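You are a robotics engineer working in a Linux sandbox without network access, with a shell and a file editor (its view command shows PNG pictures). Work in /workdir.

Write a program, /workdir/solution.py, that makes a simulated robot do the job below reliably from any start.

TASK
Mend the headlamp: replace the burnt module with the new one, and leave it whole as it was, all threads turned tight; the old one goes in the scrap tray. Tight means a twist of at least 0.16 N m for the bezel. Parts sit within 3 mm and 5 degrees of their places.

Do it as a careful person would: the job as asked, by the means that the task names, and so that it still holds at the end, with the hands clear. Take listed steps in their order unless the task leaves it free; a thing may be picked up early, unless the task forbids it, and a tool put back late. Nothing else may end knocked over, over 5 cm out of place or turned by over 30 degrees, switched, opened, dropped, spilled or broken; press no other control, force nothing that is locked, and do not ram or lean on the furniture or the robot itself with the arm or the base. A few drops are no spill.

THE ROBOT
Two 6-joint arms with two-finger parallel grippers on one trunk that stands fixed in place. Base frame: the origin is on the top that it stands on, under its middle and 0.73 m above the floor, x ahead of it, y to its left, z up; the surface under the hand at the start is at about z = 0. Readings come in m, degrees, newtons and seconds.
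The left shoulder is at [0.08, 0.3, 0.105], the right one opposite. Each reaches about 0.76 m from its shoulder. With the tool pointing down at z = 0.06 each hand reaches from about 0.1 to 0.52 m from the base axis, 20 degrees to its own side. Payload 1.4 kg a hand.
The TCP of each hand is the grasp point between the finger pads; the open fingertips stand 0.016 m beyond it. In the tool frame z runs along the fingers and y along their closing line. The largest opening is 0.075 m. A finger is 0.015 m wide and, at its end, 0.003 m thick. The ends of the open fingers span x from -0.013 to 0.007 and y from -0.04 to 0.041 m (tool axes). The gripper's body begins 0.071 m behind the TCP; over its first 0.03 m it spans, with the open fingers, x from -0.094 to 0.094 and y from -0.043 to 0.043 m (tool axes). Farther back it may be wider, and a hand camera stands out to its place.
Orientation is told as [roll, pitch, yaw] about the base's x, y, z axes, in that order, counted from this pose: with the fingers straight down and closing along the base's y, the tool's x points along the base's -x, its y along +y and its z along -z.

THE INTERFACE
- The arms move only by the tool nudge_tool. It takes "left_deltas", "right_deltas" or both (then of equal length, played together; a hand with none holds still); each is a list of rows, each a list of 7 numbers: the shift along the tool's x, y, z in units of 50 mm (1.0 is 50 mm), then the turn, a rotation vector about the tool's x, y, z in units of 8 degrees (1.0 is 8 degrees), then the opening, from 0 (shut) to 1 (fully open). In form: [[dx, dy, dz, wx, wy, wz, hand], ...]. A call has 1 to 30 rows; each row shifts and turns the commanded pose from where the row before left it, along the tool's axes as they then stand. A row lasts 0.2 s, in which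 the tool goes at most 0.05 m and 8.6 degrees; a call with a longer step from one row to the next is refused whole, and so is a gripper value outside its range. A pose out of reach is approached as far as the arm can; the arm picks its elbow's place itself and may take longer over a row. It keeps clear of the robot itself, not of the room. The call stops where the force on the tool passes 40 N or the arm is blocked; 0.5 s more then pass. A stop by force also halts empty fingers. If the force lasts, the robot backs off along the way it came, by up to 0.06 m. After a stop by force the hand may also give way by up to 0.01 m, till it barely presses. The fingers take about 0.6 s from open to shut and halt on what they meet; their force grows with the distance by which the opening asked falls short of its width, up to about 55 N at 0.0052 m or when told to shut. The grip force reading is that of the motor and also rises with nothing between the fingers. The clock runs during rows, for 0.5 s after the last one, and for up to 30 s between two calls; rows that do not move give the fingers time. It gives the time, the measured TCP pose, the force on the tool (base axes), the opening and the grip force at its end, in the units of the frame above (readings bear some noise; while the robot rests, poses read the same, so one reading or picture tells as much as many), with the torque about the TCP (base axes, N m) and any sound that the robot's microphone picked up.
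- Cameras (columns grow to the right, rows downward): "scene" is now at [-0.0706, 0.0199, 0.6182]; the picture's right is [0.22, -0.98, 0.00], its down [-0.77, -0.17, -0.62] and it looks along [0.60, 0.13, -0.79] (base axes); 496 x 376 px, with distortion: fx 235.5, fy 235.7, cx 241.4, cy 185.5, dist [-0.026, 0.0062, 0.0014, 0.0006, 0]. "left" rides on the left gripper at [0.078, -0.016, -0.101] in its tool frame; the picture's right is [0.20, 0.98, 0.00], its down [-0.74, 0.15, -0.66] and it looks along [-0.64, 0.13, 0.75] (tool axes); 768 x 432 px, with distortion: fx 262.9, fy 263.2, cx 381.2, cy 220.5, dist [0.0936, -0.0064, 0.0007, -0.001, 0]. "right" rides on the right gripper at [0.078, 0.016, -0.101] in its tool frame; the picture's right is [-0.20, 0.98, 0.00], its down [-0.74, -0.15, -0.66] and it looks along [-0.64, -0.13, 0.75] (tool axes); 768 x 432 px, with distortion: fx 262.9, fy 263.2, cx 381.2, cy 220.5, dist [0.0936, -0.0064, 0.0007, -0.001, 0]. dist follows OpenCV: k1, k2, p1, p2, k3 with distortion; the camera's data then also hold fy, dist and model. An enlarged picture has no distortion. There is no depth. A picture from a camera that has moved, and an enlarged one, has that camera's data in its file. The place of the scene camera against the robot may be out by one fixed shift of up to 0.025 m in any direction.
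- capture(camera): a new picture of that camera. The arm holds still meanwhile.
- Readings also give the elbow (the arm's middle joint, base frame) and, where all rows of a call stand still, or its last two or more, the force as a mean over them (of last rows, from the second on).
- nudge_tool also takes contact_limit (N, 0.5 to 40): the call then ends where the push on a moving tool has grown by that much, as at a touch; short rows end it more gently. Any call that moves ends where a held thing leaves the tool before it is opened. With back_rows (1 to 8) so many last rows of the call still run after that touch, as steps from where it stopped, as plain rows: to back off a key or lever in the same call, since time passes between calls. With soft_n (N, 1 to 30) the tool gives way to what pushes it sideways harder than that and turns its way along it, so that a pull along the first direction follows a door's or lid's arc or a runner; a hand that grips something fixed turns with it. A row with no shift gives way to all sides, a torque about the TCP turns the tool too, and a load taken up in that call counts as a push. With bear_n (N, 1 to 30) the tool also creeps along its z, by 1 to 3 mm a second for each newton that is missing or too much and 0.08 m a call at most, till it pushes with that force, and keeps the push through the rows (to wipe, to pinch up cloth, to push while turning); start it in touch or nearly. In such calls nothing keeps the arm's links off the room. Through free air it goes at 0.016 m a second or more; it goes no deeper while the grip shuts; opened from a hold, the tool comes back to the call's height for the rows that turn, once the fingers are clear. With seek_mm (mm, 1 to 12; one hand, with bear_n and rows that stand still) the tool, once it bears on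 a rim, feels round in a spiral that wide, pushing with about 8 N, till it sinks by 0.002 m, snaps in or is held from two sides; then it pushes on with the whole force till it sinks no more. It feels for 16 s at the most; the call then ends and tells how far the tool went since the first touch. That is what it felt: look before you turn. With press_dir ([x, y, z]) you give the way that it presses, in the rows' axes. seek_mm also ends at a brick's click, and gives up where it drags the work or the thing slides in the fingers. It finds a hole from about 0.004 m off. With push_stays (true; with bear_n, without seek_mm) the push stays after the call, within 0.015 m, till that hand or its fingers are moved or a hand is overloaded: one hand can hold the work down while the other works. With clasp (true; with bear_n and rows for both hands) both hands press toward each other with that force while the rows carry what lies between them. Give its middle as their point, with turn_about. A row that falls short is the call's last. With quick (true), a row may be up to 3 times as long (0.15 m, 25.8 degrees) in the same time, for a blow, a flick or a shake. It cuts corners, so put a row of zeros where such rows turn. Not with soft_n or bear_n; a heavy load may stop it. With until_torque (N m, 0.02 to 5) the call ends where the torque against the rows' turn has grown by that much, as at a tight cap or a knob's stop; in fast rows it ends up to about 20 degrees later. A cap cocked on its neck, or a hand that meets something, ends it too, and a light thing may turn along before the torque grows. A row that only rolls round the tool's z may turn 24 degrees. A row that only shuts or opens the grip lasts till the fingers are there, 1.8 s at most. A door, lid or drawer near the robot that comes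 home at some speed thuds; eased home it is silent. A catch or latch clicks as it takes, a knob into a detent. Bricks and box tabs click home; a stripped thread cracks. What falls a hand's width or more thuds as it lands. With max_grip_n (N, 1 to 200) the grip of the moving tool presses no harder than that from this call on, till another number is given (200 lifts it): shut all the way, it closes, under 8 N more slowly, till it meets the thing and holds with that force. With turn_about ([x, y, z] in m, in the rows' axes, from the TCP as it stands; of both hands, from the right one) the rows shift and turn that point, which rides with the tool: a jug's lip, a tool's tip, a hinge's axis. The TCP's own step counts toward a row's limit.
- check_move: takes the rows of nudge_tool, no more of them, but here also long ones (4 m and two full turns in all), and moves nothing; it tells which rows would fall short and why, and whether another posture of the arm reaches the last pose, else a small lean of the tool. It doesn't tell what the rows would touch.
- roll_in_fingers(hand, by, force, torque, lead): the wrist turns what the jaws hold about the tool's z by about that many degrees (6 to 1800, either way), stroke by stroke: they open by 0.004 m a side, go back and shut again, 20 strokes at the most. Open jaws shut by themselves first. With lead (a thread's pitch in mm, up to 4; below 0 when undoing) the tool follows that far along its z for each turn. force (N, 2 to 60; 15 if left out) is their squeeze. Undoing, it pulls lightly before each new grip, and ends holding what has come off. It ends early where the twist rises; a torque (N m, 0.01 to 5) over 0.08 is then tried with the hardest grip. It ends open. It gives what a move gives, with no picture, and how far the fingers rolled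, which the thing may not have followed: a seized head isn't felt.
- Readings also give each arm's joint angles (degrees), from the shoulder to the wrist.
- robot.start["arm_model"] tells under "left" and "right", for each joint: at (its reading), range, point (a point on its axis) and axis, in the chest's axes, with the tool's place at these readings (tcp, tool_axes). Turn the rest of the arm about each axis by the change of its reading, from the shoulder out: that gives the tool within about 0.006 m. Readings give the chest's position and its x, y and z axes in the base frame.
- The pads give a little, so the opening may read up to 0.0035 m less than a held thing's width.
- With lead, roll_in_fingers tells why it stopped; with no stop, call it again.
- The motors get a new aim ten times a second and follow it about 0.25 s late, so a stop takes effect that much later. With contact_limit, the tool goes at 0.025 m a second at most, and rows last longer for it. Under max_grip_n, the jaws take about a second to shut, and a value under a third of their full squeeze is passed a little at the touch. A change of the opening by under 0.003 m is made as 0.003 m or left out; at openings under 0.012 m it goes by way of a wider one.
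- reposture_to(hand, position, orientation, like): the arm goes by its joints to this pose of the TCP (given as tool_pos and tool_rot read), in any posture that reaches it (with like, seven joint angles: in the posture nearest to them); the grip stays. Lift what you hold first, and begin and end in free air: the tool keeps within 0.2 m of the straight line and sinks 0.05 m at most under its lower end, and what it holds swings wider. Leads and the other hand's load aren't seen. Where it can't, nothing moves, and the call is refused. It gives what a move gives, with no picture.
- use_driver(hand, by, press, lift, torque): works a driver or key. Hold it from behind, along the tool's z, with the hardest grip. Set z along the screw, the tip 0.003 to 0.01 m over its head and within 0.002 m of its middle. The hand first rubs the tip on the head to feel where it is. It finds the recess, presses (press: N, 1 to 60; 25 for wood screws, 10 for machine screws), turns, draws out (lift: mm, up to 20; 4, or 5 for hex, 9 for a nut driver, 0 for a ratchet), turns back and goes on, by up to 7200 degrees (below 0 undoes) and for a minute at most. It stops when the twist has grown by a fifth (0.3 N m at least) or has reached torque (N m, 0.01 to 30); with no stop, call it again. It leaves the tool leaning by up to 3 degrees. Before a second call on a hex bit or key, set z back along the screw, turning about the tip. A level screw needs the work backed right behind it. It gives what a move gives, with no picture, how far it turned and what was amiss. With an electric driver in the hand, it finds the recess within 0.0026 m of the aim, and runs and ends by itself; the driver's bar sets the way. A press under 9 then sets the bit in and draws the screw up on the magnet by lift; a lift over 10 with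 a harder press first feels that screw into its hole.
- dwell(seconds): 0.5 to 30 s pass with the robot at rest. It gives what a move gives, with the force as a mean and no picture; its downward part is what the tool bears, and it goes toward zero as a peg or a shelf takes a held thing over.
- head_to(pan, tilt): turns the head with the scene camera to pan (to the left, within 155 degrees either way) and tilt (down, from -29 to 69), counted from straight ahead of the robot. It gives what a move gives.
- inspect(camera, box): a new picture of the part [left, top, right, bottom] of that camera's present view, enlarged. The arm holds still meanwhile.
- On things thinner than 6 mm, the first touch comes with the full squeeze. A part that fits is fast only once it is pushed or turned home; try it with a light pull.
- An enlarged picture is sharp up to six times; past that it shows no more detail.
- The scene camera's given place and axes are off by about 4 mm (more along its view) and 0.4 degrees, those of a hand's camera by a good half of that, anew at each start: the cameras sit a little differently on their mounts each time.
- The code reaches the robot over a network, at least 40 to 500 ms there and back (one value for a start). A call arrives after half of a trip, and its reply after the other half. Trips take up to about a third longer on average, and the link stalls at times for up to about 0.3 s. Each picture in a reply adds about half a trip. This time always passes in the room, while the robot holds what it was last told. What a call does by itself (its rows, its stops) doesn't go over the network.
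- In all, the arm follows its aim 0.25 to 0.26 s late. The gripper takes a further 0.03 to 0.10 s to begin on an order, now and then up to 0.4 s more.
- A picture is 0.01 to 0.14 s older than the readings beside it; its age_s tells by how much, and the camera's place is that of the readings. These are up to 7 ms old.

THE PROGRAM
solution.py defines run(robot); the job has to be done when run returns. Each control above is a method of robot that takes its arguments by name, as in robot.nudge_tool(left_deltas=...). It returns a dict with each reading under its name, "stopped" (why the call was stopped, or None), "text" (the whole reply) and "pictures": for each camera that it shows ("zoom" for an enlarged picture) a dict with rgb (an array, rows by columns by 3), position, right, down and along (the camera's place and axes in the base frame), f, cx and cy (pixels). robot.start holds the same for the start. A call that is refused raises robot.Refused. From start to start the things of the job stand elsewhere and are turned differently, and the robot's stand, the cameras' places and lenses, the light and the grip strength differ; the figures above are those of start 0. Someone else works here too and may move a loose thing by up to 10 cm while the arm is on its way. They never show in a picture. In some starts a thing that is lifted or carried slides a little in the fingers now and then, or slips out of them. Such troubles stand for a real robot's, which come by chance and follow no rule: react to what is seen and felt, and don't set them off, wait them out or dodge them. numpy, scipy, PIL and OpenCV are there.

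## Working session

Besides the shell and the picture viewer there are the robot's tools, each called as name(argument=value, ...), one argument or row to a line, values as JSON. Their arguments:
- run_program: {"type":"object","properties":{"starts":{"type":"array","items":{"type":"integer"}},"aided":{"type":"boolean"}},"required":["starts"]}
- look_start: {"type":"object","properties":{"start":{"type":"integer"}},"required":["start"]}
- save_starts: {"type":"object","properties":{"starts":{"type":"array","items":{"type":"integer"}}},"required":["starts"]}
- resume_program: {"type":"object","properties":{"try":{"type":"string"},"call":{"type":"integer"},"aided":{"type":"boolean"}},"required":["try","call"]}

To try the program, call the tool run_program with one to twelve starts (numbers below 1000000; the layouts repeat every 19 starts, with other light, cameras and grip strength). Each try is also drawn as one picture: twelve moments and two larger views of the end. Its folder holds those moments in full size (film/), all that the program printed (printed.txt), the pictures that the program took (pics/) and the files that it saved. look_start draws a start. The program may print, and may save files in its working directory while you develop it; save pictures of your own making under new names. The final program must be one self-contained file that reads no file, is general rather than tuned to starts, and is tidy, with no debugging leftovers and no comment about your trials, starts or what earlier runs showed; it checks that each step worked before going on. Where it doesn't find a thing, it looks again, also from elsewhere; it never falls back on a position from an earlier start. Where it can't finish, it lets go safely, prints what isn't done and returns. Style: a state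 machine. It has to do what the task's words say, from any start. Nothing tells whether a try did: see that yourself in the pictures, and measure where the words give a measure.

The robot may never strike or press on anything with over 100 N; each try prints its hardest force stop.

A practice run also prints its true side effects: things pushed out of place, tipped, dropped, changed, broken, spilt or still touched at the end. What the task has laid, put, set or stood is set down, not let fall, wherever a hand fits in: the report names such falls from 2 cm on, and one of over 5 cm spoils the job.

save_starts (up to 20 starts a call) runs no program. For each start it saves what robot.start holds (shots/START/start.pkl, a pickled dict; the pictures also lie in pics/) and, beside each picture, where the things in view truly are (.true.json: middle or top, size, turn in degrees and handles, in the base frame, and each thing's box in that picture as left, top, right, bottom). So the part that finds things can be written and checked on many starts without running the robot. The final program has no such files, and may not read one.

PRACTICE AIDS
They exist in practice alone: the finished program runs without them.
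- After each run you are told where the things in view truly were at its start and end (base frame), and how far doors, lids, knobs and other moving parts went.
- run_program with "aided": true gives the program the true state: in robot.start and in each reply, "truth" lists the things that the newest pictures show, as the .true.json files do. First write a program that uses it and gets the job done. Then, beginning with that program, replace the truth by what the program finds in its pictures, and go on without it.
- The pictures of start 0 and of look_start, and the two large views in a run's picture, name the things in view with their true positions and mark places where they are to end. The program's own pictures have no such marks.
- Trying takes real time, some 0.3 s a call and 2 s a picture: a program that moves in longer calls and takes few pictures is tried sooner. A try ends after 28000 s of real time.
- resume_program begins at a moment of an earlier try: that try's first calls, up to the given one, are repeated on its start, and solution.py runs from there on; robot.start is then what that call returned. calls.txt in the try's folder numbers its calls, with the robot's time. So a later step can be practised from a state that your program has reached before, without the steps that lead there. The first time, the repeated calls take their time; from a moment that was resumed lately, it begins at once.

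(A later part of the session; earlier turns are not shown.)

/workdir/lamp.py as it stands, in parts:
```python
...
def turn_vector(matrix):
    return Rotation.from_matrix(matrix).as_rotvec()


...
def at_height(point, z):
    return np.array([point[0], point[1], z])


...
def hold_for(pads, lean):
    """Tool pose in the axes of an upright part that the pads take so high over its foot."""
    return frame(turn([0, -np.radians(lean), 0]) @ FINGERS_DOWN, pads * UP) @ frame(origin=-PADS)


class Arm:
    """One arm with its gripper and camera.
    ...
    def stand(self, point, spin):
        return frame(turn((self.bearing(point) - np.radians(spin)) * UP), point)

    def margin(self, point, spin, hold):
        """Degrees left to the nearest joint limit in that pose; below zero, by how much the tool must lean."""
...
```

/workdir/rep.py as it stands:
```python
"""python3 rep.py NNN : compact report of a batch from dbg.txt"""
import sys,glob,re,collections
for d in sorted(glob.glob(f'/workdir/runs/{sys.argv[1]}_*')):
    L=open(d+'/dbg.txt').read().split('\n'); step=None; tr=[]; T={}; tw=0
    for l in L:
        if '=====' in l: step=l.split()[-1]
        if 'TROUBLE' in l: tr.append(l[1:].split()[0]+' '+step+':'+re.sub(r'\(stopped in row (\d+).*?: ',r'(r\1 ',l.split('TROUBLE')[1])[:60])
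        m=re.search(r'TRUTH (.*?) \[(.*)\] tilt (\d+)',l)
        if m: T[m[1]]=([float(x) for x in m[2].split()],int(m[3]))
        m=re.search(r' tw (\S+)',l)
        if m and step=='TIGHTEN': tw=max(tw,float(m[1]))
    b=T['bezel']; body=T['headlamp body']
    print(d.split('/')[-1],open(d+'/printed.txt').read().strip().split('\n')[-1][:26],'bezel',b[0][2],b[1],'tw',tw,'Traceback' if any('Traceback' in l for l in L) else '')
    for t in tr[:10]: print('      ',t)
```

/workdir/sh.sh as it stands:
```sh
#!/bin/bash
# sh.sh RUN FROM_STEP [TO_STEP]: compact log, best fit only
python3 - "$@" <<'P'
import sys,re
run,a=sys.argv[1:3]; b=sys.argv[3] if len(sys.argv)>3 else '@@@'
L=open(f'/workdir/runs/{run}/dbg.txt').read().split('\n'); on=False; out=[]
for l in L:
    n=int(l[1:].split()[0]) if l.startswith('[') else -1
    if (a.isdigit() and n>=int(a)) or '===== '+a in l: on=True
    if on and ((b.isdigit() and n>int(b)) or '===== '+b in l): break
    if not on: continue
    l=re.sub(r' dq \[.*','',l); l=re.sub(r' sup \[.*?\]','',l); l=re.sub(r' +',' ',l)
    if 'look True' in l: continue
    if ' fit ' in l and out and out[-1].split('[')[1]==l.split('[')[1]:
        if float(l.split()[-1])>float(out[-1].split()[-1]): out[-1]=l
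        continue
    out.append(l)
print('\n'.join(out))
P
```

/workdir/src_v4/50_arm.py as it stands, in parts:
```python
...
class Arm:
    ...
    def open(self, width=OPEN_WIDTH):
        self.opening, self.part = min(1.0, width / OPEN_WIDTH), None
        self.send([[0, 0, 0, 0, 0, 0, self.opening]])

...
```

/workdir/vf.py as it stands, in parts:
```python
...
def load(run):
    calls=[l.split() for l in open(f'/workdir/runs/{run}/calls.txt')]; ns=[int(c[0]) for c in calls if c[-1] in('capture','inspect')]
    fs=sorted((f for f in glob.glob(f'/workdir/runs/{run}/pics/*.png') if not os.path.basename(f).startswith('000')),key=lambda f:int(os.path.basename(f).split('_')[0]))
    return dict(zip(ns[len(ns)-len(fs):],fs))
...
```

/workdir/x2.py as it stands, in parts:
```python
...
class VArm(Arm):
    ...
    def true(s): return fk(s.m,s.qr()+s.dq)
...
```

run_program(
  starts=[261,262,263,264,265,266,267,268,269,270,271,272],
  aided=true,
)

```text
start 261: the program ran to its end; ended at 668 s after 404 calls; force stops 0; side effects: none; picture: runs/046_start261/film.png
truly, at the start (base frame, m): new module middle [0.459, -0.228, 0.023], turned -156.0 degrees; lens middle [0.32, -0.05, 0.08], turned -90.0 degrees; bezel middle [0.32, -0.05, 0.067], turned -90.0 degrees; scrap tray top [0.413, -0.018, 0.016], turned -97.0 degrees; headlamp board middle [0.365, -0.05, 0.012], turned -90.0 degrees; headlamp body middle [0.319, -0.05, 0.031], turned -90.0 degrees; scrap tray middle [0.413, -0.018, 0.022], turned -97.0 degrees; headlamp leaflet middle [0.633, -0.05, 0.133], turned -90.0 degrees
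truly, at the end (base frame, m): new module middle [0.319, -0.05, 0.054], turned -64.0 degrees; lens middle [0.319, -0.05, 0.08], turned -122.0 degrees; bezel middle [0.32, -0.05, 0.067], turned 27.0 degrees; burnt module middle [0.414, -0.017, 0.027], turned -93.0 degrees; scrap tray top [0.413, -0.018, 0.016], turned -97.0 degrees; headlamp body middle [0.319, -0.05, 0.031], turned -91.0 degrees; headlamp board middle [0.365, -0.05, 0.012], turned -90.0 degrees; scrap tray middle [0.413, -0.018, 0.022], turned -97.0 degrees
The headlamp is mended and the burnt module is in the scrap tray.

start 262: the program ran to its end; ended at 544 s after 409 calls; force stops 0; side effects: none; picture: runs/046_start262/film.png
truly, at the start (base frame, m): new module middle [0.421, -0.187, 0.023], turned 125.0 degrees; lens middle [0.32, 0.0, 0.08], turned -90.0 degrees; bezel middle [0.32, 0.0, 0.067], turned -90.0 degrees; scrap tray top [0.415, 0.185, 0.016], turned -90.0 degrees; scrap tray middle [0.415, 0.185, 0.022], turned -90.0 degrees; headlamp board middle [0.365, 0.0, 0.012], turned -90.0 degrees; headlamp body middle [0.319, 0.0, 0.031], turned -90.0 degrees; headlamp leaflet middle [0.633, 0.0, 0.133], turned -90.0 degrees
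truly, at the end (base frame, m): reflector middle [0.319, 0.0, 0.067], turned -91.0 degrees; lens middle [0.32, 0.0, 0.08], turned -90.0 degrees; bezel middle [0.32, 0.0, 0.067], turned 10.0 degrees; burnt module middle [0.416, 0.185, 0.027], turned -55.0 degrees; scrap tray top [0.415, 0.185, 0.016], turned -90.0 degrees; scrap tray middle [0.415, 0.185, 0.022], turned -90.0 degrees; headlamp body middle [0.319, 0.0, 0.031], turned -91.0 degrees; headlamp board middle [0.365, 0.0, 0.012], turned -90.0 degrees
The headlamp is mended and the burnt module is in the scrap tray.

start 263: the program ran to its end; ended at 537 s after 390 calls; force stops 0; side effects: none; picture: runs/046_start263/film.png
truly, at the start (base frame, m): new module middle [0.436, -0.279, 0.023], turned -108.0 degrees; lens middle [0.32, -0.1, 0.08], turned -90.0 degrees; bezel middle [0.32, -0.1, 0.067], turned -90.0 degrees; scrap tray top [0.415, 0.085, 0.016], turned -90.0 degrees; headlamp board middle [0.365, -0.1, 0.012], turned -90.0 degrees; headlamp body middle [0.319, -0.1, 0.031], turned -90.0 degrees; scrap tray middle [0.415, 0.085, 0.022], turned -90.0 degrees; headlamp leaflet middle [0.633, -0.1, 0.133], turned -90.0 degrees
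truly, at the end (base frame, m): new module middle [0.319, -0.1, 0.054], turned -14.0 degrees; reflector middle [0.319, -0.1, 0.067], turned -117.0 degrees; lens middle [0.319, -0.1, 0.08], turned -116.0 degrees; bezel middle [0.32, -0.1, 0.067], turned 31.0 degrees; burnt module middle [0.415, 0.083, 0.027], turned -62.0 degrees; scrap tray top [0.415, 0.085, 0.016], turned -90.0 degrees; headlamp body middle [0.319, -0.1, 0.031], turned -91.0 degrees; headlamp board middle [0.365, -0.1, 0.012], turned -90.0 degrees; scrap tray middle [0.415, 0.085, 0.022], turned -90.0 degrees; headlamp leaflet middle [0.633, -0.1, 0.133], turned -90.0 degrees
The headlamp is mended and the burnt module is in the scrap tray.

start 264: the program ran to its end; ended at 696 s after 457 calls; force stops 0; side effects: none; picture: runs/046_start264/film.png
truly, at the start (base frame, m): new module middle [0.456, -0.082, 0.023], turned 136.0 degrees; lens middle [0.32, 0.0, 0.08], turned -90.0 degrees; bezel middle [0.32, 0.0, 0.067], turned -90.0 degrees; scrap tray top [0.415, 0.185, 0.016], turned -90.0 degrees; scrap tray middle [0.415, 0.185, 0.022], turned -90.0 degrees; headlamp board middle [0.365, 0.0, 0.012], turned -90.0 degrees; headlamp body middle [0.319, 0.0, 0.031], turned -90.0 degrees; headlamp leaflet middle [0.633, 0.0, 0.133], turned -90.0 degrees
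truly, at the end (base frame, m): lens middle [0.32, 0.0, 0.08], turned -90.0 degrees; bezel middle [0.32, 0.0, 0.067], turned 28.0 degrees; burnt module middle [0.417, 0.184, 0.027], turned -88.0 degrees; scrap tray top [0.415, 0.185, 0.016], turned -90.0 degrees; scrap tray middle [0.415, 0.185, 0.022], turned -90.0 degrees; headlamp body middle [0.319, 0.0, 0.031], turned -91.0 degrees; headlamp board middle [0.365, 0.0, 0.012], turned -90.0 degrees
Trying to put back the bezel: the bezel has shifted in the fingers.
The headlamp is mended and the burnt module is in the scrap tray.

start 265: the program ran to its end; ended at 527 s after 399 calls; force stops 0; side effects: none; picture: runs/046_start265/film.png
truly, at the start (base frame, m): new module middle [0.394, 0.005, 0.023], turned 124.0 degrees; lens middle [0.32, 0.05, 0.08], turned -90.0 degrees; bezel middle [0.32, 0.05, 0.067], turned -90.0 degrees; scrap tray top [0.415, 0.235, 0.016], turned -90.0 degrees; scrap tray middle [0.415, 0.235, 0.022], turned -90.0 degrees; headlamp board middle [0.365, 0.05, 0.012], turned -90.0 degrees; headlamp body middle [0.319, 0.05, 0.031], turned -90.0 degrees; headlamp leaflet middle [0.633, 0.05, 0.133], turned -90.0 degrees
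truly, at the end (base frame, m): lens middle [0.319, 0.051, 0.08], turned -149.0 degrees; bezel middle [0.32, 0.05, 0.067], turned -33.0 degrees; burnt module middle [0.417, 0.236, 0.027], turned -55.0 degrees; scrap tray top [0.415, 0.235, 0.016], turned -90.0 degrees; scrap tray middle [0.415, 0.235, 0.022], turned -90.0 degrees; headlamp body middle [0.319, 0.05, 0.031], turned -91.0 degrees; headlamp board middle [0.365, 0.05, 0.012], turned -90.0 degrees
The headlamp is mended and the burnt module is in the scrap tray.

start 266: the program ran to its end; ended at 609 s after 413 calls; force stops 0; side effects: none; picture: runs/046_start266/film.png
truly, at the start (base frame, m): new module middle [0.402, -0.144, 0.023], turned 163.0 degrees; lens middle [0.32, -0.1, 0.08], turned -90.0 degrees; bezel middle [0.32, -0.1, 0.067], turned -90.0 degrees; scrap tray top [0.415, 0.085, 0.016], turned -90.0 degrees; headlamp board middle [0.365, -0.1, 0.012], turned -90.0 degrees; headlamp body middle [0.319, -0.1, 0.031], turned -90.0 degrees; scrap tray middle [0.415, 0.085, 0.022], turned -90.0 degrees; headlamp leaflet middle [0.633, -0.1, 0.133], turned -90.0 degrees
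truly, at the end (base frame, m): new module middle [0.319, -0.1, 0.054], turned 174.0 degrees; lens middle [0.319, -0.1, 0.08], turned -84.0 degrees; bezel middle [0.32, -0.1, 0.067], turned 28.0 degrees; burnt module middle [0.416, 0.084, 0.027], turned -62.0 degrees; scrap tray top [0.415, 0.085, 0.016], turned -90.0 degrees; headlamp body middle [0.319, -0.1, 0.031], turned -91.0 degrees; headlamp board middle [0.365, -0.1, 0.012], turned -90.0 degrees; scrap tray middle [0.415, 0.085, 0.022], turned -90.0 degrees; headlamp leaflet middle [0.633, -0.1, 0.133], turned -90.0 degrees
The headlamp is mended and the burnt module is in the scrap tray.

start 267: the program ran to its end; ended at 710 s after 408 calls; force stops 0; side effects: none; picture: runs/046_start267/film.png
truly, at the start (base frame, m): new module middle [0.392, -0.086, 0.023], turned -175.0 degrees; lens middle [0.27, -0.05, 0.08], turned -90.0 degrees; bezel middle [0.27, -0.05, 0.067], turned -90.0 degrees; scrap tray top [0.365, 0.135, 0.016], turned -90.0 degrees; scrap tray middle [0.365, 0.135, 0.022], turned -90.0 degrees; headlamp board middle [0.315, -0.05, 0.012], turned -90.0 degrees; headlamp body middle [0.269, -0.05, 0.031], turned -90.0 degrees; headlamp leaflet middle [0.583, -0.05, 0.133], turned -90.0 degrees
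truly, at the end (base frame, m): new module middle [0.269, -0.05, 0.054], turned -99.0 degrees; reflector middle [0.27, -0.05, 0.067], turned -90.0 degrees; lens middle [0.269, -0.049, 0.08], turned -89.0 degrees; bezel middle [0.27, -0.05, 0.067], turned 54.0 degrees; burnt module middle [0.366, 0.135, 0.027], turned 2.0 degrees; scrap tray top [0.365, 0.135, 0.016], turned -90.0 degrees; scrap tray middle [0.365, 0.135, 0.022], turned -90.0 degrees; headlamp body middle [0.269, -0.05, 0.031], turned -91.0 degrees; headlamp board middle [0.315, -0.05, 0.012], turned -90.0 degrees; headlamp leaflet middle [0.583, -0.05, 0.133], turned -90.0 degrees
The headlamp is mended and the burnt module is in the scrap tray.

start 268: the program ran to its end; ended at 627 s after 422 calls; force stops 0; side effects: none; picture: runs/046_start268/film.png
truly, at the start (base frame, m): new module middle [0.424, -0.172, 0.023], turned -56.0 degrees; lens middle [0.32, 0.0, 0.08], turned -90.0 degrees; bezel middle [0.32, 0.0, 0.067], turned -90.0 degrees; scrap tray top [0.415, 0.185, 0.016], turned -90.0 degrees; scrap tray middle [0.415, 0.185, 0.022], turned -90.0 degrees; headlamp board middle [0.365, 0.0, 0.012], turned -90.0 degrees; headlamp body middle [0.319, 0.0, 0.031], turned -90.0 degrees; headlamp leaflet middle [0.633, 0.0, 0.133], turned -90.0 degrees
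truly, at the end (base frame, m): lens middle [0.319, 0.0, 0.08], turned -76.0 degrees; bezel middle [0.32, 0.0, 0.067], turned 55.0 degrees; burnt module middle [0.416, 0.184, 0.027], turned -53.0 degrees; scrap tray top [0.415, 0.185, 0.016], turned -90.0 degrees; scrap tray middle [0.415, 0.185, 0.022], turned -90.0 degrees; headlamp body middle [0.319, 0.0, 0.031], turned -91.0 degrees; headlamp board middle [0.365, 0.0, 0.012], turned -90.0 degrees
Trying to put back the reflector and lens: the left arm stopped (stopped in row 8 (left hand): the held thing left the tool; the commanded pose is now the measured one).
The headlamp is mended and the burnt module is in the scrap tray.

start 269: the program ran to its end; ended at 532 s after 403 calls; force stops 0; side effects: none; picture: runs/046_start269/film.png
truly, at the start (base frame, m): new module middle [0.386, -0.207, 0.023], turned 118.0 degrees; lens middle [0.27, -0.05, 0.08], turned -90.0 degrees; bezel middle [0.27, -0.05, 0.067], turned -90.0 degrees; scrap tray top [0.374, -0.081, 0.016], turned -142.0 degrees; scrap tray middle [0.374, -0.081, 0.022], turned -142.0 degrees; headlamp board middle [0.315, -0.05, 0.012], turned -90.0 degrees; headlamp body middle [0.269, -0.05, 0.031], turned -90.0 degrees; headlamp leaflet middle [0.583, -0.05, 0.133], turned -90.0 degrees
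truly, at the end (base frame, m): new module middle [0.269, -0.05, 0.054], turned 150.0 degrees; lens middle [0.268, -0.05, 0.08], turned -80.0 degrees; bezel middle [0.27, -0.05, 0.067], turned 30.0 degrees; burnt module middle [0.376, -0.082, 0.027], turned -163.0 degrees; scrap tray top [0.374, -0.081, 0.016], turned -142.0 degrees; scrap tray middle [0.374, -0.081, 0.022], turned -142.0 degrees; headlamp body middle [0.269, -0.05, 0.031], turned -91.0 degrees; headlamp board middle [0.315, -0.05, 0.012], turned -90.0 degrees; headlamp leaflet middle [0.583, -0.05, 0.133], turned -90.0 degrees
The headlamp is mended and the burnt module is in the scrap tray.

start 270: the program ran to its end; ended at 586 s after 398 calls; force stops 0; side effects: none; picture: runs/046_start270/film.png
truly, at the start (base frame, m): new module middle [0.329, -0.15, 0.023], turned 168.0 degrees; lens middle [0.22, 0.0, 0.08], turned -90.0 degrees; bezel middle [0.22, 0.0, 0.067], turned -90.0 degrees; scrap tray top [0.316, 0.021, 0.016], turned -118.0 degrees; scrap tray middle [0.316, 0.021, 0.022], turned -118.0 degrees; headlamp leaflet middle [0.533, 0.0, 0.133], turned -90.0 degrees; headlamp board middle [0.265, 0.0, 0.012], turned -90.0 degrees; headlamp body middle [0.219, 0.0, 0.031], turned -90.0 degrees
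truly, at the end (base frame, m): lens middle [0.219, 0.0, 0.08], turned -118.0 degrees; bezel middle [0.22, 0.0, 0.067], turned 22.0 degrees; burnt module middle [0.316, 0.019, 0.027], turned -134.0 degrees; scrap tray top [0.316, 0.021, 0.016], turned -118.0 degrees; scrap tray middle [0.316, 0.021, 0.022], turned -118.0 degrees; headlamp board middle [0.265, 0.0, 0.012], turned -90.0 degrees; headlamp body middle [0.219, 0.0, 0.031], turned -91.0 degrees; headlamp leaflet middle [0.533, 0.0, 0.133], turned -90.0 degrees
The headlamp is mended and the burnt module is in the scrap tray.

start 271: the program ran to its end; ended at 532 s after 396 calls; force stops 0; side effects: none; picture: runs/046_start271/film.png
truly, at the start (base frame, m): new module middle [0.471, -0.144, 0.023], turned 138.0 degrees; lens middle [0.32, -0.05, 0.08], turned -90.0 degrees; bezel middle [0.32, -0.05, 0.067], turned -90.0 degrees; scrap tray top [0.415, 0.135, 0.016], turned -90.0 degrees; scrap tray middle [0.415, 0.135, 0.022], turned -90.0 degrees; headlamp board middle [0.365, -0.05, 0.012], turned -90.0 degrees; headlamp body middle [0.319, -0.05, 0.031], turned -90.0 degrees; headlamp leaflet middle [0.633, -0.05, 0.133], turned -90.0 degrees
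truly, at the end (base frame, m): new module middle [0.319, -0.05, 0.054], turned 160.0 degrees; reflector middle [0.319, -0.05, 0.067], turned -89.0 degrees; lens middle [0.319, -0.05, 0.08], turned -88.0 degrees; bezel middle [0.32, -0.05, 0.067], turned 32.0 degrees; burnt module middle [0.415, 0.135, 0.027], turned -60.0 degrees; scrap tray top [0.415, 0.135, 0.016], turned -90.0 degrees; scrap tray middle [0.415, 0.135, 0.022], turned -90.0 degrees; headlamp body middle [0.319, -0.05, 0.031], turned -91.0 degrees; headlamp board middle [0.365, -0.05, 0.012], turned -90.0 degrees
truly, parts that move: light switch rocker turns from -7 (shut) to 7 (open) degrees: 7 at the start, 7 to 7 on the way, 7 at the end
The headlamp is mended and the burnt module is in the scrap tray.

start 272: the program ran to its end; ended at 589 s after 404 calls; force stops 0; side effects: none; picture: runs/046_start272/film.png
truly, at the start (base frame, m): new module middle [0.434, -0.12, 0.023], turned -35.0 degrees; lens middle [0.32, -0.05, 0.08], turned -90.0 degrees; bezel middle [0.32, -0.05, 0.067], turned -90.0 degrees; scrap tray top [0.415, 0.135, 0.016], turned -90.0 degrees; scrap tray middle [0.415, 0.135, 0.022], turned -90.0 degrees; headlamp board middle [0.365, -0.05, 0.012], turned -90.0 degrees; headlamp body middle [0.319, -0.05, 0.031], turned -90.0 degrees; headlamp leaflet middle [0.633, -0.05, 0.133], turned -90.0 degrees
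truly, at the end (base frame, m): new module middle [0.32, -0.05, 0.054], turned -20.0 degrees; lens middle [0.32, -0.051, 0.08], turned -93.0 degrees; bezel middle [0.32, -0.05, 0.067], turned 24.0 degrees; burnt module middle [0.416, 0.136, 0.027], turned -61.0 degrees; scrap tray top [0.415, 0.135, 0.016], turned -90.0 degrees; scrap tray middle [0.415, 0.135, 0.022], turned -90.0 degrees; headlamp body middle [0.319, -0.05, 0.031], turned -91.0 degrees; headlamp board middle [0.365, -0.05, 0.012], turned -90.0 degrees
The headlamp is mended and the burnt module is in the scrap tray.
```

```bash
cd /workdir; python3 rep.py 046
```

```text
046_start261 The headlamp is mended and bezel 43.0 0 tw 0.4 
046_start262 The headlamp is mended and bezel 43.0 0 tw 0.37 
046_start263 The headlamp is mended and bezel 43.0 0 tw 0.34 
046_start264 The headlamp is mended and bezel 43.0 0 tw 0.51 
       292 FIT_BEZEL: the bezel has shifted in the fingers
046_start265 The headlamp is mended and bezel 43.0 0 tw 0.48 
046_start266 The headlamp is mended and bezel 43.0 0 tw 0.37 
046_start267 The headlamp is mended and bezel 43.0 0 tw 0.43 
046_start268 The headlamp is mended and bezel 43.0 0 tw 0.36 
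       233 FIT_OPTICS: the left arm stopped (r8 the held thing left the tool; the 
046_start269 The headlamp is mended and bezel 43.0 0 tw 0.36 
046_start270 The headlamp is mended and bezel 43.0 0 tw 0.41 
046_start271 The headlamp is mended and bezel 43.0 0 tw 0.36 
046_start272 The headlamp is mended and bezel 43.0 0 tw 0.54 
```

```bash
cd /workdir && ./sh.sh 046_start264 284 306 | cut -c1-130
```

```text
[284 415s] move l foot [240.0 81.4 88.6] tilt 0.1 spin 0 err [-1.3 0.8 0.9] F [-1.7, 1.6, -1.7] tw 0.03 w 0.0749
[285 418s] move l foot [240.7 80.0 11.8] tilt 0.2 spin 0 err [-0.4 -0.8 -0.2] F [-0.1, 0.8, 1.9] tw 0.02 w 0.0749
[286 420s] shake l foot [240.7 80.4 11.8] tilt 0.1 spin 0 err [-0.5 -0.3 -0.2] F [-0.9, 1.0, -0.3] tw 0.02 w 0.0749
[288 420s] fit bezel [241.0 80.8 12.0] tilt [ 0.0 -0.1] share 0.79
[289 424s] close l foot [241.3 80.5 11.5] tilt 0.1 spin 0 err [-0.1 0.1 -0.5] F [-1.2, 1.0, 0.1] tw 0.03 w 0.0456 19.6
[290 427s] TRUTH bezel [241.0 80.0 77.0] tilt 2 yaw 28.0
[290 427s] move l foot [242.8 79.6 100.6] tilt 0.2 spin 0 err [ 1.4 -0.9 0.3] F [-1.4, 1.0, -1.9] tw 0.01 w 0.0456
[292 427s] fit bezel [236.0 82.0 87.9] tilt [1.3 0.5] share 0.38
[292 427s] !!!! TROUBLE the bezel has shifted in the fingers
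[292 427s] ===== RECOVER
[293 429s] TRUTH bezel [242.0 80.0 108.0] tilt 2 yaw 29.0
[293 429s] move l foot [242.7 79.8 98.0] tilt 0.3 spin 0 err [ 0.6 0.6 -2.3] F [-1.0, 0.9, -3.4] tw 0.01 w 0.0456
[294 431s] TRUTH bezel [242.0 181.0 110.0] tilt 2 yaw 46.0
[294 431s] move l foot [241.8 181.8 99.2] tilt 0.2 spin 0 err [ 0.6 1.7 -1.1] F [1.1, -0.9, 0.9] tw 0.05 w 0.0456
[295 433s] TRUTH bezel [242.0 181.0 27.0] tilt 2 yaw 46.0
[295 433s] move l foot [241.0 181.5 16.3] tilt 0.2 spin 0 err [ 0.2 1.3 -0.7] F [-0.1, -0.9, 0.5] tw 0.01 w 0.0456
[296 435s] close l foot [241.0 181.5 50.9] tilt 0.2 spin 0 err [ 0.1 1.4 -0.8] F [0.4, -0.4, -0.1] tw 0.0 w 0.0456 6.8
[297 439s] TRUTH bezel [242.0 180.0 12.0] tilt 0 yaw 46.0
[297 439s] move l foot [243.1 177.4 3.9] tilt 0.6 spin 0 err [ 1.9 -2.4 2.9] F [-0.4, -0.6, 5.1] tw -0.01 w 0.046
[298 440s] open l foot [240.6 179.6 -0.2] tilt 0.3 spin 0 err [-0.4 -0.2 -1.1] F [-1.6, 0.0, 3.3] tw 0.0 w 0.0632 0.1
[299 442s] move l foot [241.2 179.1 86.4] tilt 0.4 spin 0 err [ 0.5 -0.3 0.1] F [-2.0, 0.9, -1.2] tw -0.02 w 0.0632
[301 442s] fit bezel [242.2 179.9 11.6] tilt [-0.0 -0.3] share 0.81
[301 442s] ===== FIT_BEZEL
[301 442s] PLAN bezel left lean 10 0
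[302 445s] move l foot [243.8 180.4 84.4] tilt 0.2 spin 0 err [ 1.5 0.4 -1.9] F [-1.0, -0.1, -0.9] tw -0.02 w 0.0632
[303 446s] open l foot [243.9 180.4 84.5] tilt 0.1 spin 0 err [ 1.7 0.5 -1.8] F [-0.7, 0.3, 0.5] tw -0.04 w 0.0749 0.0
[305 446s] fit bezel [242.2 180.0 11.8] tilt [-0.0 -0.2] share 0.76
[306 448s] move l foot [242.9 180.6 83.1] tilt 0.2 spin 0 err [ 0.6 0.6 -1.2] F [1.6, -1.6, 1.2] tw 0.02 w 0.0749
```

run_program(
  starts=[273,274,275,276,277,278,279,280,281,282,283,284],
  aided=true,
)

```text
start 273: the program ran to its end; ended at 622 s after 418 calls; force stops 0; side effects: none; picture: runs/047_start273/film.png
truly, at the start (base frame, m): new module middle [0.428, -0.112, 0.023], turned 96.0 degrees; lens middle [0.32, 0.0, 0.08], turned -90.0 degrees; bezel middle [0.32, 0.0, 0.067], turned -90.0 degrees; scrap tray top [0.415, 0.185, 0.016], turned -90.0 degrees; scrap tray middle [0.415, 0.185, 0.022], turned -90.0 degrees; headlamp board middle [0.365, 0.0, 0.012], turned -90.0 degrees; headlamp body middle [0.319, 0.0, 0.031], turned -90.0 degrees; headlamp leaflet middle [0.633, 0.0, 0.133], turned -90.0 degrees
truly, at the end (base frame, m): new module middle [0.319, 0.0, 0.054], turned 117.0 degrees; lens middle [0.319, 0.0, 0.08], turned -89.0 degrees; bezel middle [0.32, 0.0, 0.067], turned 29.0 degrees; burnt module middle [0.417, 0.186, 0.027], turned -57.0 degrees; scrap tray top [0.415, 0.185, 0.016], turned -90.0 degrees; scrap tray middle [0.415, 0.185, 0.022], turned -90.0 degrees; headlamp body middle [0.319, 0.0, 0.031], turned -91.0 degrees; headlamp board middle [0.365, 0.0, 0.012], turned -90.0 degrees
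The headlamp is mended and the burnt module is in the scrap tray.

start 274: the program ran to its end; ended at 577 s after 409 calls; force stops 0; side effects: none; picture: runs/047_start274/film.png
truly, at the start (base frame, m): new module middle [0.386, -0.207, 0.023], turned 70.0 degrees; lens middle [0.32, 0.0, 0.08], turned -90.0 degrees; bezel middle [0.32, 0.0, 0.067], turned -90.0 degrees; scrap tray top [0.441, -0.015, 0.016], turned -73.0 degrees; scrap tray middle [0.441, -0.015, 0.022], turned -73.0 degrees; headlamp board middle [0.365, 0.0, 0.012], turned -90.0 degrees; headlamp body middle [0.319, 0.0, 0.031], turned -90.0 degrees; headlamp leaflet middle [0.633, 0.0, 0.133], turned -90.0 degrees
truly, at the end (base frame, m): lens middle [0.318, 0.001, 0.08], turned -86.0 degrees; bezel middle [0.32, 0.0, 0.067], turned -3.0 degrees; burnt module middle [0.443, -0.015, 0.027], turned -101.0 degrees; scrap tray top [0.441, -0.015, 0.016], turned -73.0 degrees; headlamp body middle [0.319, 0.0, 0.031], turned -91.0 degrees; headlamp board middle [0.365, 0.0, 0.012], turned -90.0 degrees; scrap tray middle [0.441, -0.015, 0.022], turned -73.0 degrees
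The headlamp is mended and the burnt module is in the scrap tray.

start 275: the program ran to its end; ended at 560 s after 413 calls; force stops 0; side effects: none; picture: runs/047_start275/film.png
truly, at the start (base frame, m): new module middle [0.363, -0.085, 0.023], turned -82.0 degrees; lens middle [0.27, -0.1, 0.08], turned -90.0 degrees; bezel middle [0.27, -0.1, 0.067], turned -90.0 degrees; scrap tray top [0.365, 0.085, 0.016], turned -90.0 degrees; scrap tray middle [0.365, 0.085, 0.022], turned -90.0 degrees; headlamp board middle [0.315, -0.1, 0.012], turned -90.0 degrees; headlamp body middle [0.269, -0.1, 0.031], turned -90.0 degrees; headlamp leaflet middle [0.583, -0.1, 0.133], turned -90.0 degrees
truly, at the end (base frame, m): new module middle [0.269, -0.1, 0.054], turned -77.0 degrees; reflector middle [0.269, -0.101, 0.067], turned -92.0 degrees; lens middle [0.269, -0.101, 0.08], turned -91.0 degrees; bezel middle [0.27, -0.1, 0.067], turned 28.0 degrees; burnt module middle [0.363, 0.083, 0.027], turned -62.0 degrees; scrap tray top [0.365, 0.085, 0.016], turned -90.0 degrees; headlamp body middle [0.269, -0.1, 0.031], turned -91.0 degrees; headlamp board middle [0.315, -0.1, 0.012], turned -90.0 degrees; scrap tray middle [0.365, 0.085, 0.022], turned -90.0 degrees; headlamp leaflet middle [0.583, -0.1, 0.133], turned -90.0 degrees
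The headlamp is mended and the burnt module is in the scrap tray.

start 276: the program ran to its end; ended at 546 s after 398 calls; force stops 0; side effects: none; picture: runs/047_start276/film.png
truly, at the start (base frame, m): new module middle [0.42, -0.013, 0.023], turned 131.0 degrees; lens middle [0.32, 0.05, 0.08], turned -90.0 degrees; bezel middle [0.32, 0.05, 0.067], turned -90.0 degrees; scrap tray top [0.415, 0.235, 0.016], turned -90.0 degrees; scrap tray middle [0.415, 0.235, 0.022], turned -90.0 degrees; headlamp board middle [0.365, 0.05, 0.012], turned -90.0 degrees; headlamp body middle [0.319, 0.05, 0.031], turned -90.0 degrees; headlamp leaflet middle [0.633, 0.05, 0.133], turned -90.0 degrees
truly, at the end (base frame, m): lens middle [0.319, 0.05, 0.08], turned -60.0 degrees; bezel middle [0.32, 0.05, 0.067], turned 31.0 degrees; burnt module middle [0.416, 0.234, 0.027], turned -55.0 degrees; scrap tray top [0.415, 0.235, 0.016], turned -90.0 degrees; scrap tray middle [0.415, 0.235, 0.022], turned -90.0 degrees; headlamp body middle [0.319, 0.05, 0.031], turned -91.0 degrees; headlamp board middle [0.365, 0.05, 0.012], turned -90.0 degrees
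The headlamp is mended and the burnt module is in the scrap tray.

start 277: the program ran to its end; ended at 602 s after 400 calls; force stops 0; side effects: none; picture: runs/047_start277/film.png
truly, at the start (base frame, m): new module middle [0.455, -0.046, 0.023], turned 101.0 degrees; lens middle [0.32, 0.0, 0.08], turned -90.0 degrees; bezel middle [0.32, 0.0, 0.067], turned -90.0 degrees; scrap tray top [0.415, 0.185, 0.016], turned -90.0 degrees; scrap tray middle [0.415, 0.185, 0.022], turned -90.0 degrees; headlamp board middle [0.365, 0.0, 0.012], turned -90.0 degrees; headlamp body middle [0.319, 0.0, 0.031], turned -90.0 degrees; headlamp leaflet middle [0.633, 0.0, 0.133], turned -90.0 degrees
truly, at the end (base frame, m): lens middle [0.32, 0.001, 0.08], turned -17.0 degrees; bezel middle [0.32, 0.0, 0.067], turned 41.0 degrees; burnt module middle [0.416, 0.185, 0.027], turned -54.0 degrees; scrap tray top [0.415, 0.185, 0.016], turned -90.0 degrees; scrap tray middle [0.415, 0.185, 0.022], turned -90.0 degrees; headlamp body middle [0.319, 0.0, 0.031], turned -91.0 degrees; headlamp board middle [0.365, 0.0, 0.012], turned -90.0 degrees
The headlamp is mended and the burnt module is in the scrap tray.

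start 278: the program ran to its end; ended at 594 s after 419 calls; force stops 0; side effects: none; picture: runs/047_start278/film.png
truly, at the start (base frame, m): new module middle [0.392, -0.011, 0.023], turned 138.0 degrees; lens middle [0.32, 0.0, 0.08], turned -90.0 degrees; bezel middle [0.32, 0.0, 0.067], turned -90.0 degrees; scrap tray top [0.415, 0.185, 0.016], turned -90.0 degrees; scrap tray middle [0.415, 0.185, 0.022], turned -90.0 degrees; headlamp board middle [0.365, 0.0, 0.012], turned -90.0 degrees; headlamp body middle [0.319, 0.0, 0.031], turned -90.0 degrees; headlamp leaflet middle [0.633, 0.0, 0.133], turned -90.0 degrees
truly, at the end (base frame, m): new module middle [0.319, 0.0, 0.054], turned 145.0 degrees; lens middle [0.319, 0.0, 0.08], turned -91.0 degrees; bezel middle [0.32, 0.0, 0.067], turned 30.0 degrees; burnt module middle [0.412, 0.184, 0.027], turned 1.0 degrees; scrap tray top [0.415, 0.185, 0.016], turned -90.0 degrees; scrap tray middle [0.415, 0.185, 0.022], turned -90.0 degrees; headlamp body middle [0.319, 0.0, 0.031], turned -91.0 degrees; headlamp board middle [0.365, 0.0, 0.012], turned -90.0 degrees
The headlamp is mended and the burnt module is in the scrap tray.

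start 279: the program ran to its end; ended at 532 s after 381 calls; force stops 0; side effects: none; picture: runs/047_start279/film.png
truly, at the start (base frame, m): new module middle [0.391, -0.026, 0.023], turned -45.0 degrees; lens middle [0.27, 0.1, 0.08], turned -90.0 degrees; bezel middle [0.27, 0.1, 0.067], turned -90.0 degrees; scrap tray top [0.365, 0.285, 0.016], turned -90.0 degrees; scrap tray middle [0.365, 0.285, 0.022], turned -90.0 degrees; headlamp board middle [0.315, 0.1, 0.012], turned -90.0 degrees; headlamp body middle [0.269, 0.1, 0.031], turned -90.0 degrees; headlamp leaflet middle [0.583, 0.1, 0.133], turned -90.0 degrees
truly, at the end (base frame, m): lens middle [0.268, 0.1, 0.08], turned -92.0 degrees; bezel middle [0.27, 0.1, 0.067], turned 34.0 degrees; burnt module middle [0.367, 0.286, 0.027], turned -49.0 degrees; scrap tray top [0.365, 0.285, 0.016], turned -90.0 degrees; scrap tray middle [0.365, 0.285, 0.022], turned -90.0 degrees; headlamp body middle [0.269, 0.1, 0.031], turned -91.0 degrees; headlamp board middle [0.315, 0.1, 0.012], turned -90.0 degrees; headlamp leaflet middle [0.583, 0.1, 0.133], turned -90.0 degrees
The headlamp is mended and the burnt module is in the scrap tray.

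start 280: the program ran to its end; ended at 550 s after 403 calls; force stops 0; side effects: none; picture: runs/047_start280/film.png
truly, at the start (base frame, m): new module middle [0.459, -0.228, 0.023], turned -156.0 degrees; lens middle [0.32, -0.05, 0.08], turned -90.0 degrees; bezel middle [0.32, -0.05, 0.067], turned -90.0 degrees; scrap tray top [0.413, -0.018, 0.016], turned -97.0 degrees; headlamp board middle [0.365, -0.05, 0.012], turned -90.0 degrees; headlamp body middle [0.319, -0.05, 0.031], turned -90.0 degrees; scrap tray middle [0.413, -0.018, 0.022], turned -97.0 degrees; headlamp leaflet middle [0.633, -0.05, 0.133], turned -90.0 degrees
truly, at the end (base frame, m): new module middle [0.319, -0.05, 0.054], turned -64.0 degrees; lens middle [0.319, -0.05, 0.08], turned -121.0 degrees; bezel middle [0.32, -0.05, 0.067], turned -32.0 degrees; burnt module middle [0.415, -0.015, 0.027], turned -95.0 degrees; scrap tray top [0.413, -0.018, 0.016], turned -97.0 degrees; headlamp body middle [0.319, -0.05, 0.031], turned -91.0 degrees; headlamp board middle [0.365, -0.05, 0.012], turned -90.0 degrees; scrap tray middle [0.413, -0.018, 0.022], turned -97.0 degrees
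The headlamp is mended and the burnt module is in the scrap tray.

start 281: the program ran to its end; ended at 615 s after 395 calls; force stops 0; side effects: none; picture: runs/047_start281/film.png
truly, at the start (base frame, m): new module middle [0.421, -0.187, 0.023], turned 125.0 degrees; lens middle [0.32, 0.0, 0.08], turned -90.0 degrees; bezel middle [0.32, 0.0, 0.067], turned -90.0 degrees; scrap tray top [0.415, 0.185, 0.016], turned -90.0 degrees; scrap tray middle [0.415, 0.185, 0.022], turned -90.0 degrees; headlamp board middle [0.365, 0.0, 0.012], turned -90.0 degrees; headlamp body middle [0.319, 0.0, 0.031], turned -90.0 degrees; headlamp leaflet middle [0.633, 0.0, 0.133], turned -90.0 degrees
truly, at the end (base frame, m): lens middle [0.318, -0.001, 0.08], turned -87.0 degrees; bezel middle [0.32, 0.0, 0.067], turned 22.0 degrees; burnt module middle [0.419, 0.184, 0.027], turned -57.0 degrees; scrap tray top [0.415, 0.185, 0.016], turned -90.0 degrees; scrap tray middle [0.415, 0.185, 0.022], turned -90.0 degrees; headlamp body middle [0.319, 0.0, 0.031], turned -91.0 degrees; headlamp board middle [0.365, 0.0, 0.012], turned -90.0 degrees
The headlamp is mended and the burnt module is in the scrap tray.

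start 282: the program ran to its end; ended at 538 s after 416 calls; force stops 0; side effects: none; picture: runs/047_start282/film.png
truly, at the start (base frame, m): new module middle [0.436, -0.279, 0.023], turned -108.0 degrees; lens middle [0.32, -0.1, 0.08], turned -90.0 degrees; bezel middle [0.32, -0.1, 0.067], turned -90.0 degrees; scrap tray top [0.415, 0.085, 0.016], turned -90.0 degrees; headlamp board middle [0.365, -0.1, 0.012], turned -90.0 degrees; headlamp body middle [0.319, -0.1, 0.031], turned -90.0 degrees; scrap tray middle [0.415, 0.085, 0.022], turned -90.0 degrees; headlamp leaflet middle [0.633, -0.1, 0.133], turned -90.0 degrees
truly, at the end (base frame, m): new module middle [0.319, -0.1, 0.054], turned -14.0 degrees; reflector middle [0.319, -0.101, 0.067], turned -116.0 degrees; lens middle [0.319, -0.101, 0.08], turned -116.0 degrees; bezel middle [0.32, -0.1, 0.067], turned 25.0 degrees; burnt module middle [0.415, 0.084, 0.027], turned -62.0 degrees; scrap tray top [0.415, 0.085, 0.016], turned -90.0 degrees; headlamp body middle [0.319, -0.1, 0.031], turned -91.0 degrees; headlamp board middle [0.365, -0.1, 0.012], turned -90.0 degrees; scrap tray middle [0.415, 0.085, 0.022], turned -90.0 degrees; headlamp leaflet middle [0.633, -0.1, 0.133], turned -90.0 degrees
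Trying to put the burnt module in the scrap tray: the fingers did not close on the burnt module.
The headlamp is mended and the burnt module is in the scrap tray.

start 283: the program ran to its end; ended at 680 s after 406 calls; force stops 0; side effects: none; picture: runs/047_start283/film.png
truly, at the start (base frame, m): new module middle [0.456, -0.082, 0.023], turned 136.0 degrees; lens middle [0.32, 0.0, 0.08], turned -90.0 degrees; bezel middle [0.32, 0.0, 0.067], turned -90.0 degrees; scrap tray top [0.415, 0.185, 0.016], turned -90.0 degrees; scrap tray middle [0.415, 0.185, 0.022], turned -90.0 degrees; headlamp board middle [0.365, 0.0, 0.012], turned -90.0 degrees; headlamp body middle [0.319, 0.0, 0.031], turned -90.0 degrees; headlamp leaflet middle [0.633, 0.0, 0.133], turned -90.0 degrees
truly, at the end (base frame, m): new module middle [0.319, 0.0, 0.054], turned 155.0 degrees; lens middle [0.319, 0.0, 0.08], turned -90.0 degrees; bezel middle [0.32, 0.0, 0.067], turned 25.0 degrees; burnt module middle [0.417, 0.185, 0.027], turned -57.0 degrees; scrap tray top [0.415, 0.185, 0.016], turned -90.0 degrees; scrap tray middle [0.415, 0.185, 0.022], turned -90.0 degrees; headlamp body middle [0.319, 0.0, 0.031], turned -91.0 degrees; headlamp board middle [0.365, 0.0, 0.012], turned -90.0 degrees
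The headlamp is mended and the burnt module is in the scrap tray.

start 284: the program ran to its end; ended at 542 s after 410 calls; force stops 0; side effects: none; picture: runs/047_start284/film.png
truly, at the start (base frame, m): new module middle [0.394, 0.005, 0.023], turned 124.0 degrees; lens middle [0.32, 0.05, 0.08], turned -90.0 degrees; bezel middle [0.32, 0.05, 0.067], turned -90.0 degrees; scrap tray top [0.415, 0.235, 0.016], turned -90.0 degrees; scrap tray middle [0.415, 0.235, 0.022], turned -90.0 degrees; headlamp board middle [0.365, 0.05, 0.012], turned -90.0 degrees; headlamp body middle [0.319, 0.05, 0.031], turned -90.0 degrees; headlamp leaflet middle [0.633, 0.05, 0.133], turned -90.0 degrees
truly, at the end (base frame, m): lens middle [0.319, 0.05, 0.08], turned -90.0 degrees; bezel middle [0.32, 0.05, 0.067], turned 35.0 degrees; burnt module middle [0.417, 0.235, 0.027], turned -53.0 degrees; scrap tray top [0.415, 0.235, 0.016], turned -90.0 degrees; scrap tray middle [0.415, 0.235, 0.022], turned -90.0 degrees; headlamp body middle [0.319, 0.05, 0.031], turned -91.0 degrees; headlamp board middle [0.365, 0.05, 0.012], turned -90.0 degrees
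The headlamp is mended and the burnt module is in the scrap tray.
```

```bash
cd /workdir; python3 rep.py 047
```

```text
047_start273 The headlamp is mended and bezel 43.0 0 tw 0.39 
047_start274 The headlamp is mended and bezel 43.0 0 tw 0.36 
047_start275 The headlamp is mended and bezel 43.0 0 tw 0.51 
047_start276 The headlamp is mended and bezel 43.0 0 tw 0.36 
047_start277 The headlamp is mended and bezel 43.0 0 tw 0.45 
047_start278 The headlamp is mended and bezel 43.0 0 tw 0.51 
047_start279 The headlamp is mended and bezel 43.0 0 tw 0.35 
047_start280 The headlamp is mended and bezel 43.0 0 tw 0.36 
047_start281 The headlamp is mended and bezel 43.0 0 tw 0.37 
047_start282 The headlamp is mended and bezel 43.0 0 tw 0.41 
       180 SCRAP_OLD: the fingers did not close on the burnt module
047_start283 The headlamp is mended and bezel 43.0 0 tw 0.37 
047_start284 The headlamp is mended and bezel 43.0 0 tw 0.37 
```

```bash
cd /workdir && ./sh.sh 047_start282 164 196 | cut -c1-130
```

```text
[164 234s] shake l foot [320.3 -99.8 40.8] tilt 0.5 spin 0 err [-1.3 1.7 -2.2] F [0.4, 1.0, -0.8] tw -0.01 w 0.0519
[166 234s] fit neck's side [ 320.5 -101.2 42.7] tilt [-0.0 -0.1] share 1.00
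[168 234s] fit burnt module [ 321.5 -101.5 43.2] tilt [-0.2 0.2] share 0.89
[169 237s] shake l foot [ 320.7 -100.8 41.5] tilt 0.3 spin 0 err [-0.7 0.6 -1.6] F [-2.1, 2.9, -1.5] tw 0.02 w 0.0519
[171 237s] fit neck's side [ 320.4 -100.7 42.8] tilt [-0.0 -0.1] share 1.00
[173 237s] fit burnt module [ 321.5 -101.1 43.0] tilt [-0.2 0.1] share 0.91
[174 240s] shake l foot [320.9 -99.9 40.0] tilt 0.4 spin 0 err [-0.5 1.1 -3.0] F [-0.2, -0.5, -0.2] tw 0.01 w 0.0519
[176 240s] fit neck's side [ 320.4 -100.2 42.9] tilt [-0.0 -0.1] share 1.00
[178 240s] fit burnt module [ 321.6 -100.7 43.1] tilt [-0.2 0.2] share 0.91
[179 243s] TRUTH burnt module [ 321.0 -100.0 43.0] tilt 0 yaw -89.0
[179 243s] TRUTH headlamp body [ 320.0 -100.0 12.0] tilt 0 yaw -90.0
[180 244s] open l foot [ 319.7 -100.0 39.2] tilt 0.5 spin 0 err [-1.2 1.0 -3.7] F [0.0, -1.4, -0.4] tw -0.01 w 0.0521 0.0
[180 244s] !!!! TROUBLE the fingers did not close on the burnt module
[180 244s] ===== RECOVER
[181 245s] move l foot [319.0 -99.5 58.5] tilt 0.5 spin 0 err [-0.5 0.4 -4.9] F [-1.1, 2.7, -0.9] tw -0.02 w 0.0521
[181 245s] ===== SCRAP_OLD
[181 245s] PLAN burnt module left lean 18 0
[182 246s] move l foot [318.7 -99.7 61.5] tilt 0.3 spin 0 err [-0.2 -0.0 -1.9] F [3.6, -5.6, 2.0] tw 0.01 w 0.0521
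[183 247s] move l foot [ 321.9 -100.5 67.0] tilt 0.7 spin 0 err [0.2 0.5 3.6] F [-2.4, 2.9, -1.1] tw 0.03 w 0.0521
[184 248s] open l foot [ 321.8 -100.6 67.0] tilt 0.7 spin 0 err [0.1 0.4 3.6] F [-2.2, 2.7, -1.3] tw 0.01 w 0.0521 0.0
[186 248s] fit neck's side [ 320.7 -100.3 42.9] tilt [-0.1 -0.1] share 1.00
[188 248s] fit burnt module [ 321.7 -100.7 43.0] tilt [-0.1 -0.1] share 0.96
[189 250s] move l foot [ 321.5 -100.6 69.6] tilt 0.3 spin 0 err [-0.2 0.2 2.2] F [-2.3, 4.0, -1.2] tw -0.02 w 0.0521
[190 251s] move l foot [ 321.2 -101.5 42.8] tilt 0.2 spin 0 err [-0.5 -0.7 -0.2] F [2.4, -2.3, 0.4] tw -0.02 w 0.0521
[191 254s] shake l foot [ 320.6 -102.1 43.9] tilt 0.1 spin 0 err [-1.1 -1.3 0.9] F [-1.5, 2.4, -0.6] tw -0.03 w 0.0521
[193 254s] fit neck's side [ 320.5 -100.6 43.1] tilt [-0.0 -0.1] share 1.00
[195 254s] fit burnt module [ 321.6 -101.2 43.2] tilt [-0.2 0.1] share 0.92
[196 257s] close l foot [ 322.3 -101.8 44.4] tilt 0.3 spin 0 err [-1.2 -1.8 1.5] F [1.2, -1.0, 0.6] tw 0.02 w 0.0229 13.7
```

```bash
cd /workdir && python3 - <<'P'
import json,glob
for s in range(19):
    f=glob.glob(f'shots/{s}/**/*scene*.true.json',recursive=True)[0]; T=json.load(open(f)); T=T if isinstance(T,list) else T.get('things',T)
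    d={t['name']:t for t in T if 'centre' in t}
    g=lambda n:[round(v*1000) for v in d[n]['centre'][:2]] if n in d else None
    L=g('bezel'); r=lambda n:[a-b for a,b in zip(g(n),L)] if g(n) else None
    print(s,'lamp',L,'module rel',r('new module'),'tray rel',r('scrap tray'),d.get('scrap tray',{}).get('yaw'),'board yaw',d['headlamp board']['yaw'],[n for n in d if n not in('bezel','lens','new module','scrap tray','headlamp board','headlamp body','headlamp leaflet','reflector','burnt module')])
P
cat t_plan.py | head -40
```

```text
0 lamp [320, -100] module rel [82, -44] tray rel [95, 185] -90.0 board yaw -90.0 []
1 lamp [270, -50] module rel [122, -36] tray rel [95, 185] -90.0 board yaw -90.0 []
2 lamp [320, 0] module rel [104, -172] tray rel [95, 185] -90.0 board yaw -90.0 []
3 lamp [270, -50] module rel [116, -157] tray rel [104, -31] -142.0 board yaw -90.0 []
4 lamp [220, 0] module rel [109, -150] tray rel [96, 21] -118.0 board yaw -90.0 []
5 lamp [320, -50] module rel [151, -94] tray rel [95, 185] -90.0 board yaw -90.0 []
6 lamp [320, -50] module rel [114, -70] tray rel [95, 185] -90.0 board yaw -90.0 []
7 lamp [320, 0] module rel [108, -112] tray rel [95, 185] -90.0 board yaw -90.0 []
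8 lamp [320, 0] module rel [66, -207] tray rel [121, -15] -73.0 board yaw -90.0 []
9 lamp [270, -100] module rel [93, 15] tray rel [95, 185] -90.0 board yaw -90.0 []
10 lamp [320, 50] module rel [100, -63] tray rel [95, 185] -90.0 board yaw -90.0 []
11 lamp [320, 0] module rel [135, -46] tray rel [95, 185] -90.0 board yaw -90.0 []
12 lamp [320, 0] module rel [72, -11] tray rel [95, 185] -90.0 board yaw -90.0 []
13 lamp [270, 100] module rel [121, -126] tray rel [95, 185] -90.0 board yaw -90.0 []
14 lamp [320, -50] module rel [139, -178] tray rel [93, 32] -97.0 board yaw -90.0 []
15 lamp [320, 0] module rel [101, -187] tray rel [95, 185] -90.0 board yaw -90.0 []
16 lamp [320, -100] module rel [116, -179] tray rel [95, 185] -90.0 board yaw -90.0 []
17 lamp [320, 0] module rel [136, -82] tray rel [95, 185] -90.0 board yaw -90.0 []
18 lamp [320, 50] module rel [74, -45] tray rel [95, 185] -90.0 board yaw -90.0 []
from t_cal import *
import lamp,sys
for n in range(19):
    S=pickle.load(open(f'shots/{n}/start.pkl','rb')); R=type('R',(),dict(start=S)); j=Job(R); sc=View(S['pictures']['scene']); base=find_board(sc)
    j.arms=[Arm(R,s,base) for s in ('left','right')]; j.lamp=find_lamp(sc); j.tray=find_tray(sc); T=truth(n); Bc=np.array([*T['headlamp board']['centre'][:2],0])
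    j.feet={p:at_height(j.lamp,p.seat) for p in (OLD_MODULE,OPTICS,BEZEL)}; j.feet[NEW_MODULE]=at_height(np.array(T['new module']['centre'])-Bc,.012)
    o=[n,((j.lamp+Bc)[:2]*100).round().astype(int)]; t=time.time()
    def P(part,goal):
        a,h,s=j.plan(part,goal); m,s2=j.best_spin(a,part,goal,h); o.append(f"{a.side[0]}{np.degrees(np.arcsin(h[0,2])):.0f}/{s}>{s2}({min(m,j.best_spin(a,part,j.feet[part],h)[0]):.0f})"); j.feet[part]=goal
    near=min(j.arms,key=lambda a:distance(a.shoulder,j.lamp))
    for p in (BEZEL,OPTICS): g=j.free_spot(p,near); o.append(((g-j.lamp)[:2]*1000).round().astype(int)); P(p,g)
    P(OLD_MODULE,j.tray)
    for p in (NEW_MODULE,OPTICS,BEZEL): P(p,at_height(j.lamp,p.seat))
    print(*o,round(time.time()-t,1))
```

```bash
cd /workdir && cat > solution.py <<'P'
import sys,pickle,re
sys.path.insert(0,'/workdir')
from lamp import *
def run(robot):
    arm=Arm(robot,'left',np.eye(4)); R={}
    cur=arm.tool
    def rows(poses):
        out=[]; a=cur
        for b in poses:
            s=np.linalg.inv(a)@b; out.append(np.r_[s[:3,3]/.05,np.degrees(turn_vector(s[:3,:3]))/8,1].tolist()); a=b
        return out
    for spin in (-100,-60,0,60,100):
        for x in (.11,.14,.17,.20,.23,.26):
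            for y in np.arange(-.06,.43,.04):
                p=np.array([x,y,.012]); h=hold_for(.012,0)
                mid=np.array([.33,.25,.08])
                P=[arm.stand(mid,spin/2)@h]+[arm.stand(mid+(at_height(p,.08)-mid)*t,spin)@h for t in (.01,.25,.5,.75,1)]+[arm.stand(p,spin)@h]
                try: t=robot.check_move(left_deltas=rows(P))['text']
                except robot.Refused as e: t='refused '+str(e)
                R[spin,x,round(y,2)]=(t,arm.margin(p,spin,h))
    pickle.dump(R,open('map.pkl','wb')); print(R[0,.26,.1][0][:300])
P
```

```text
(no output)
```

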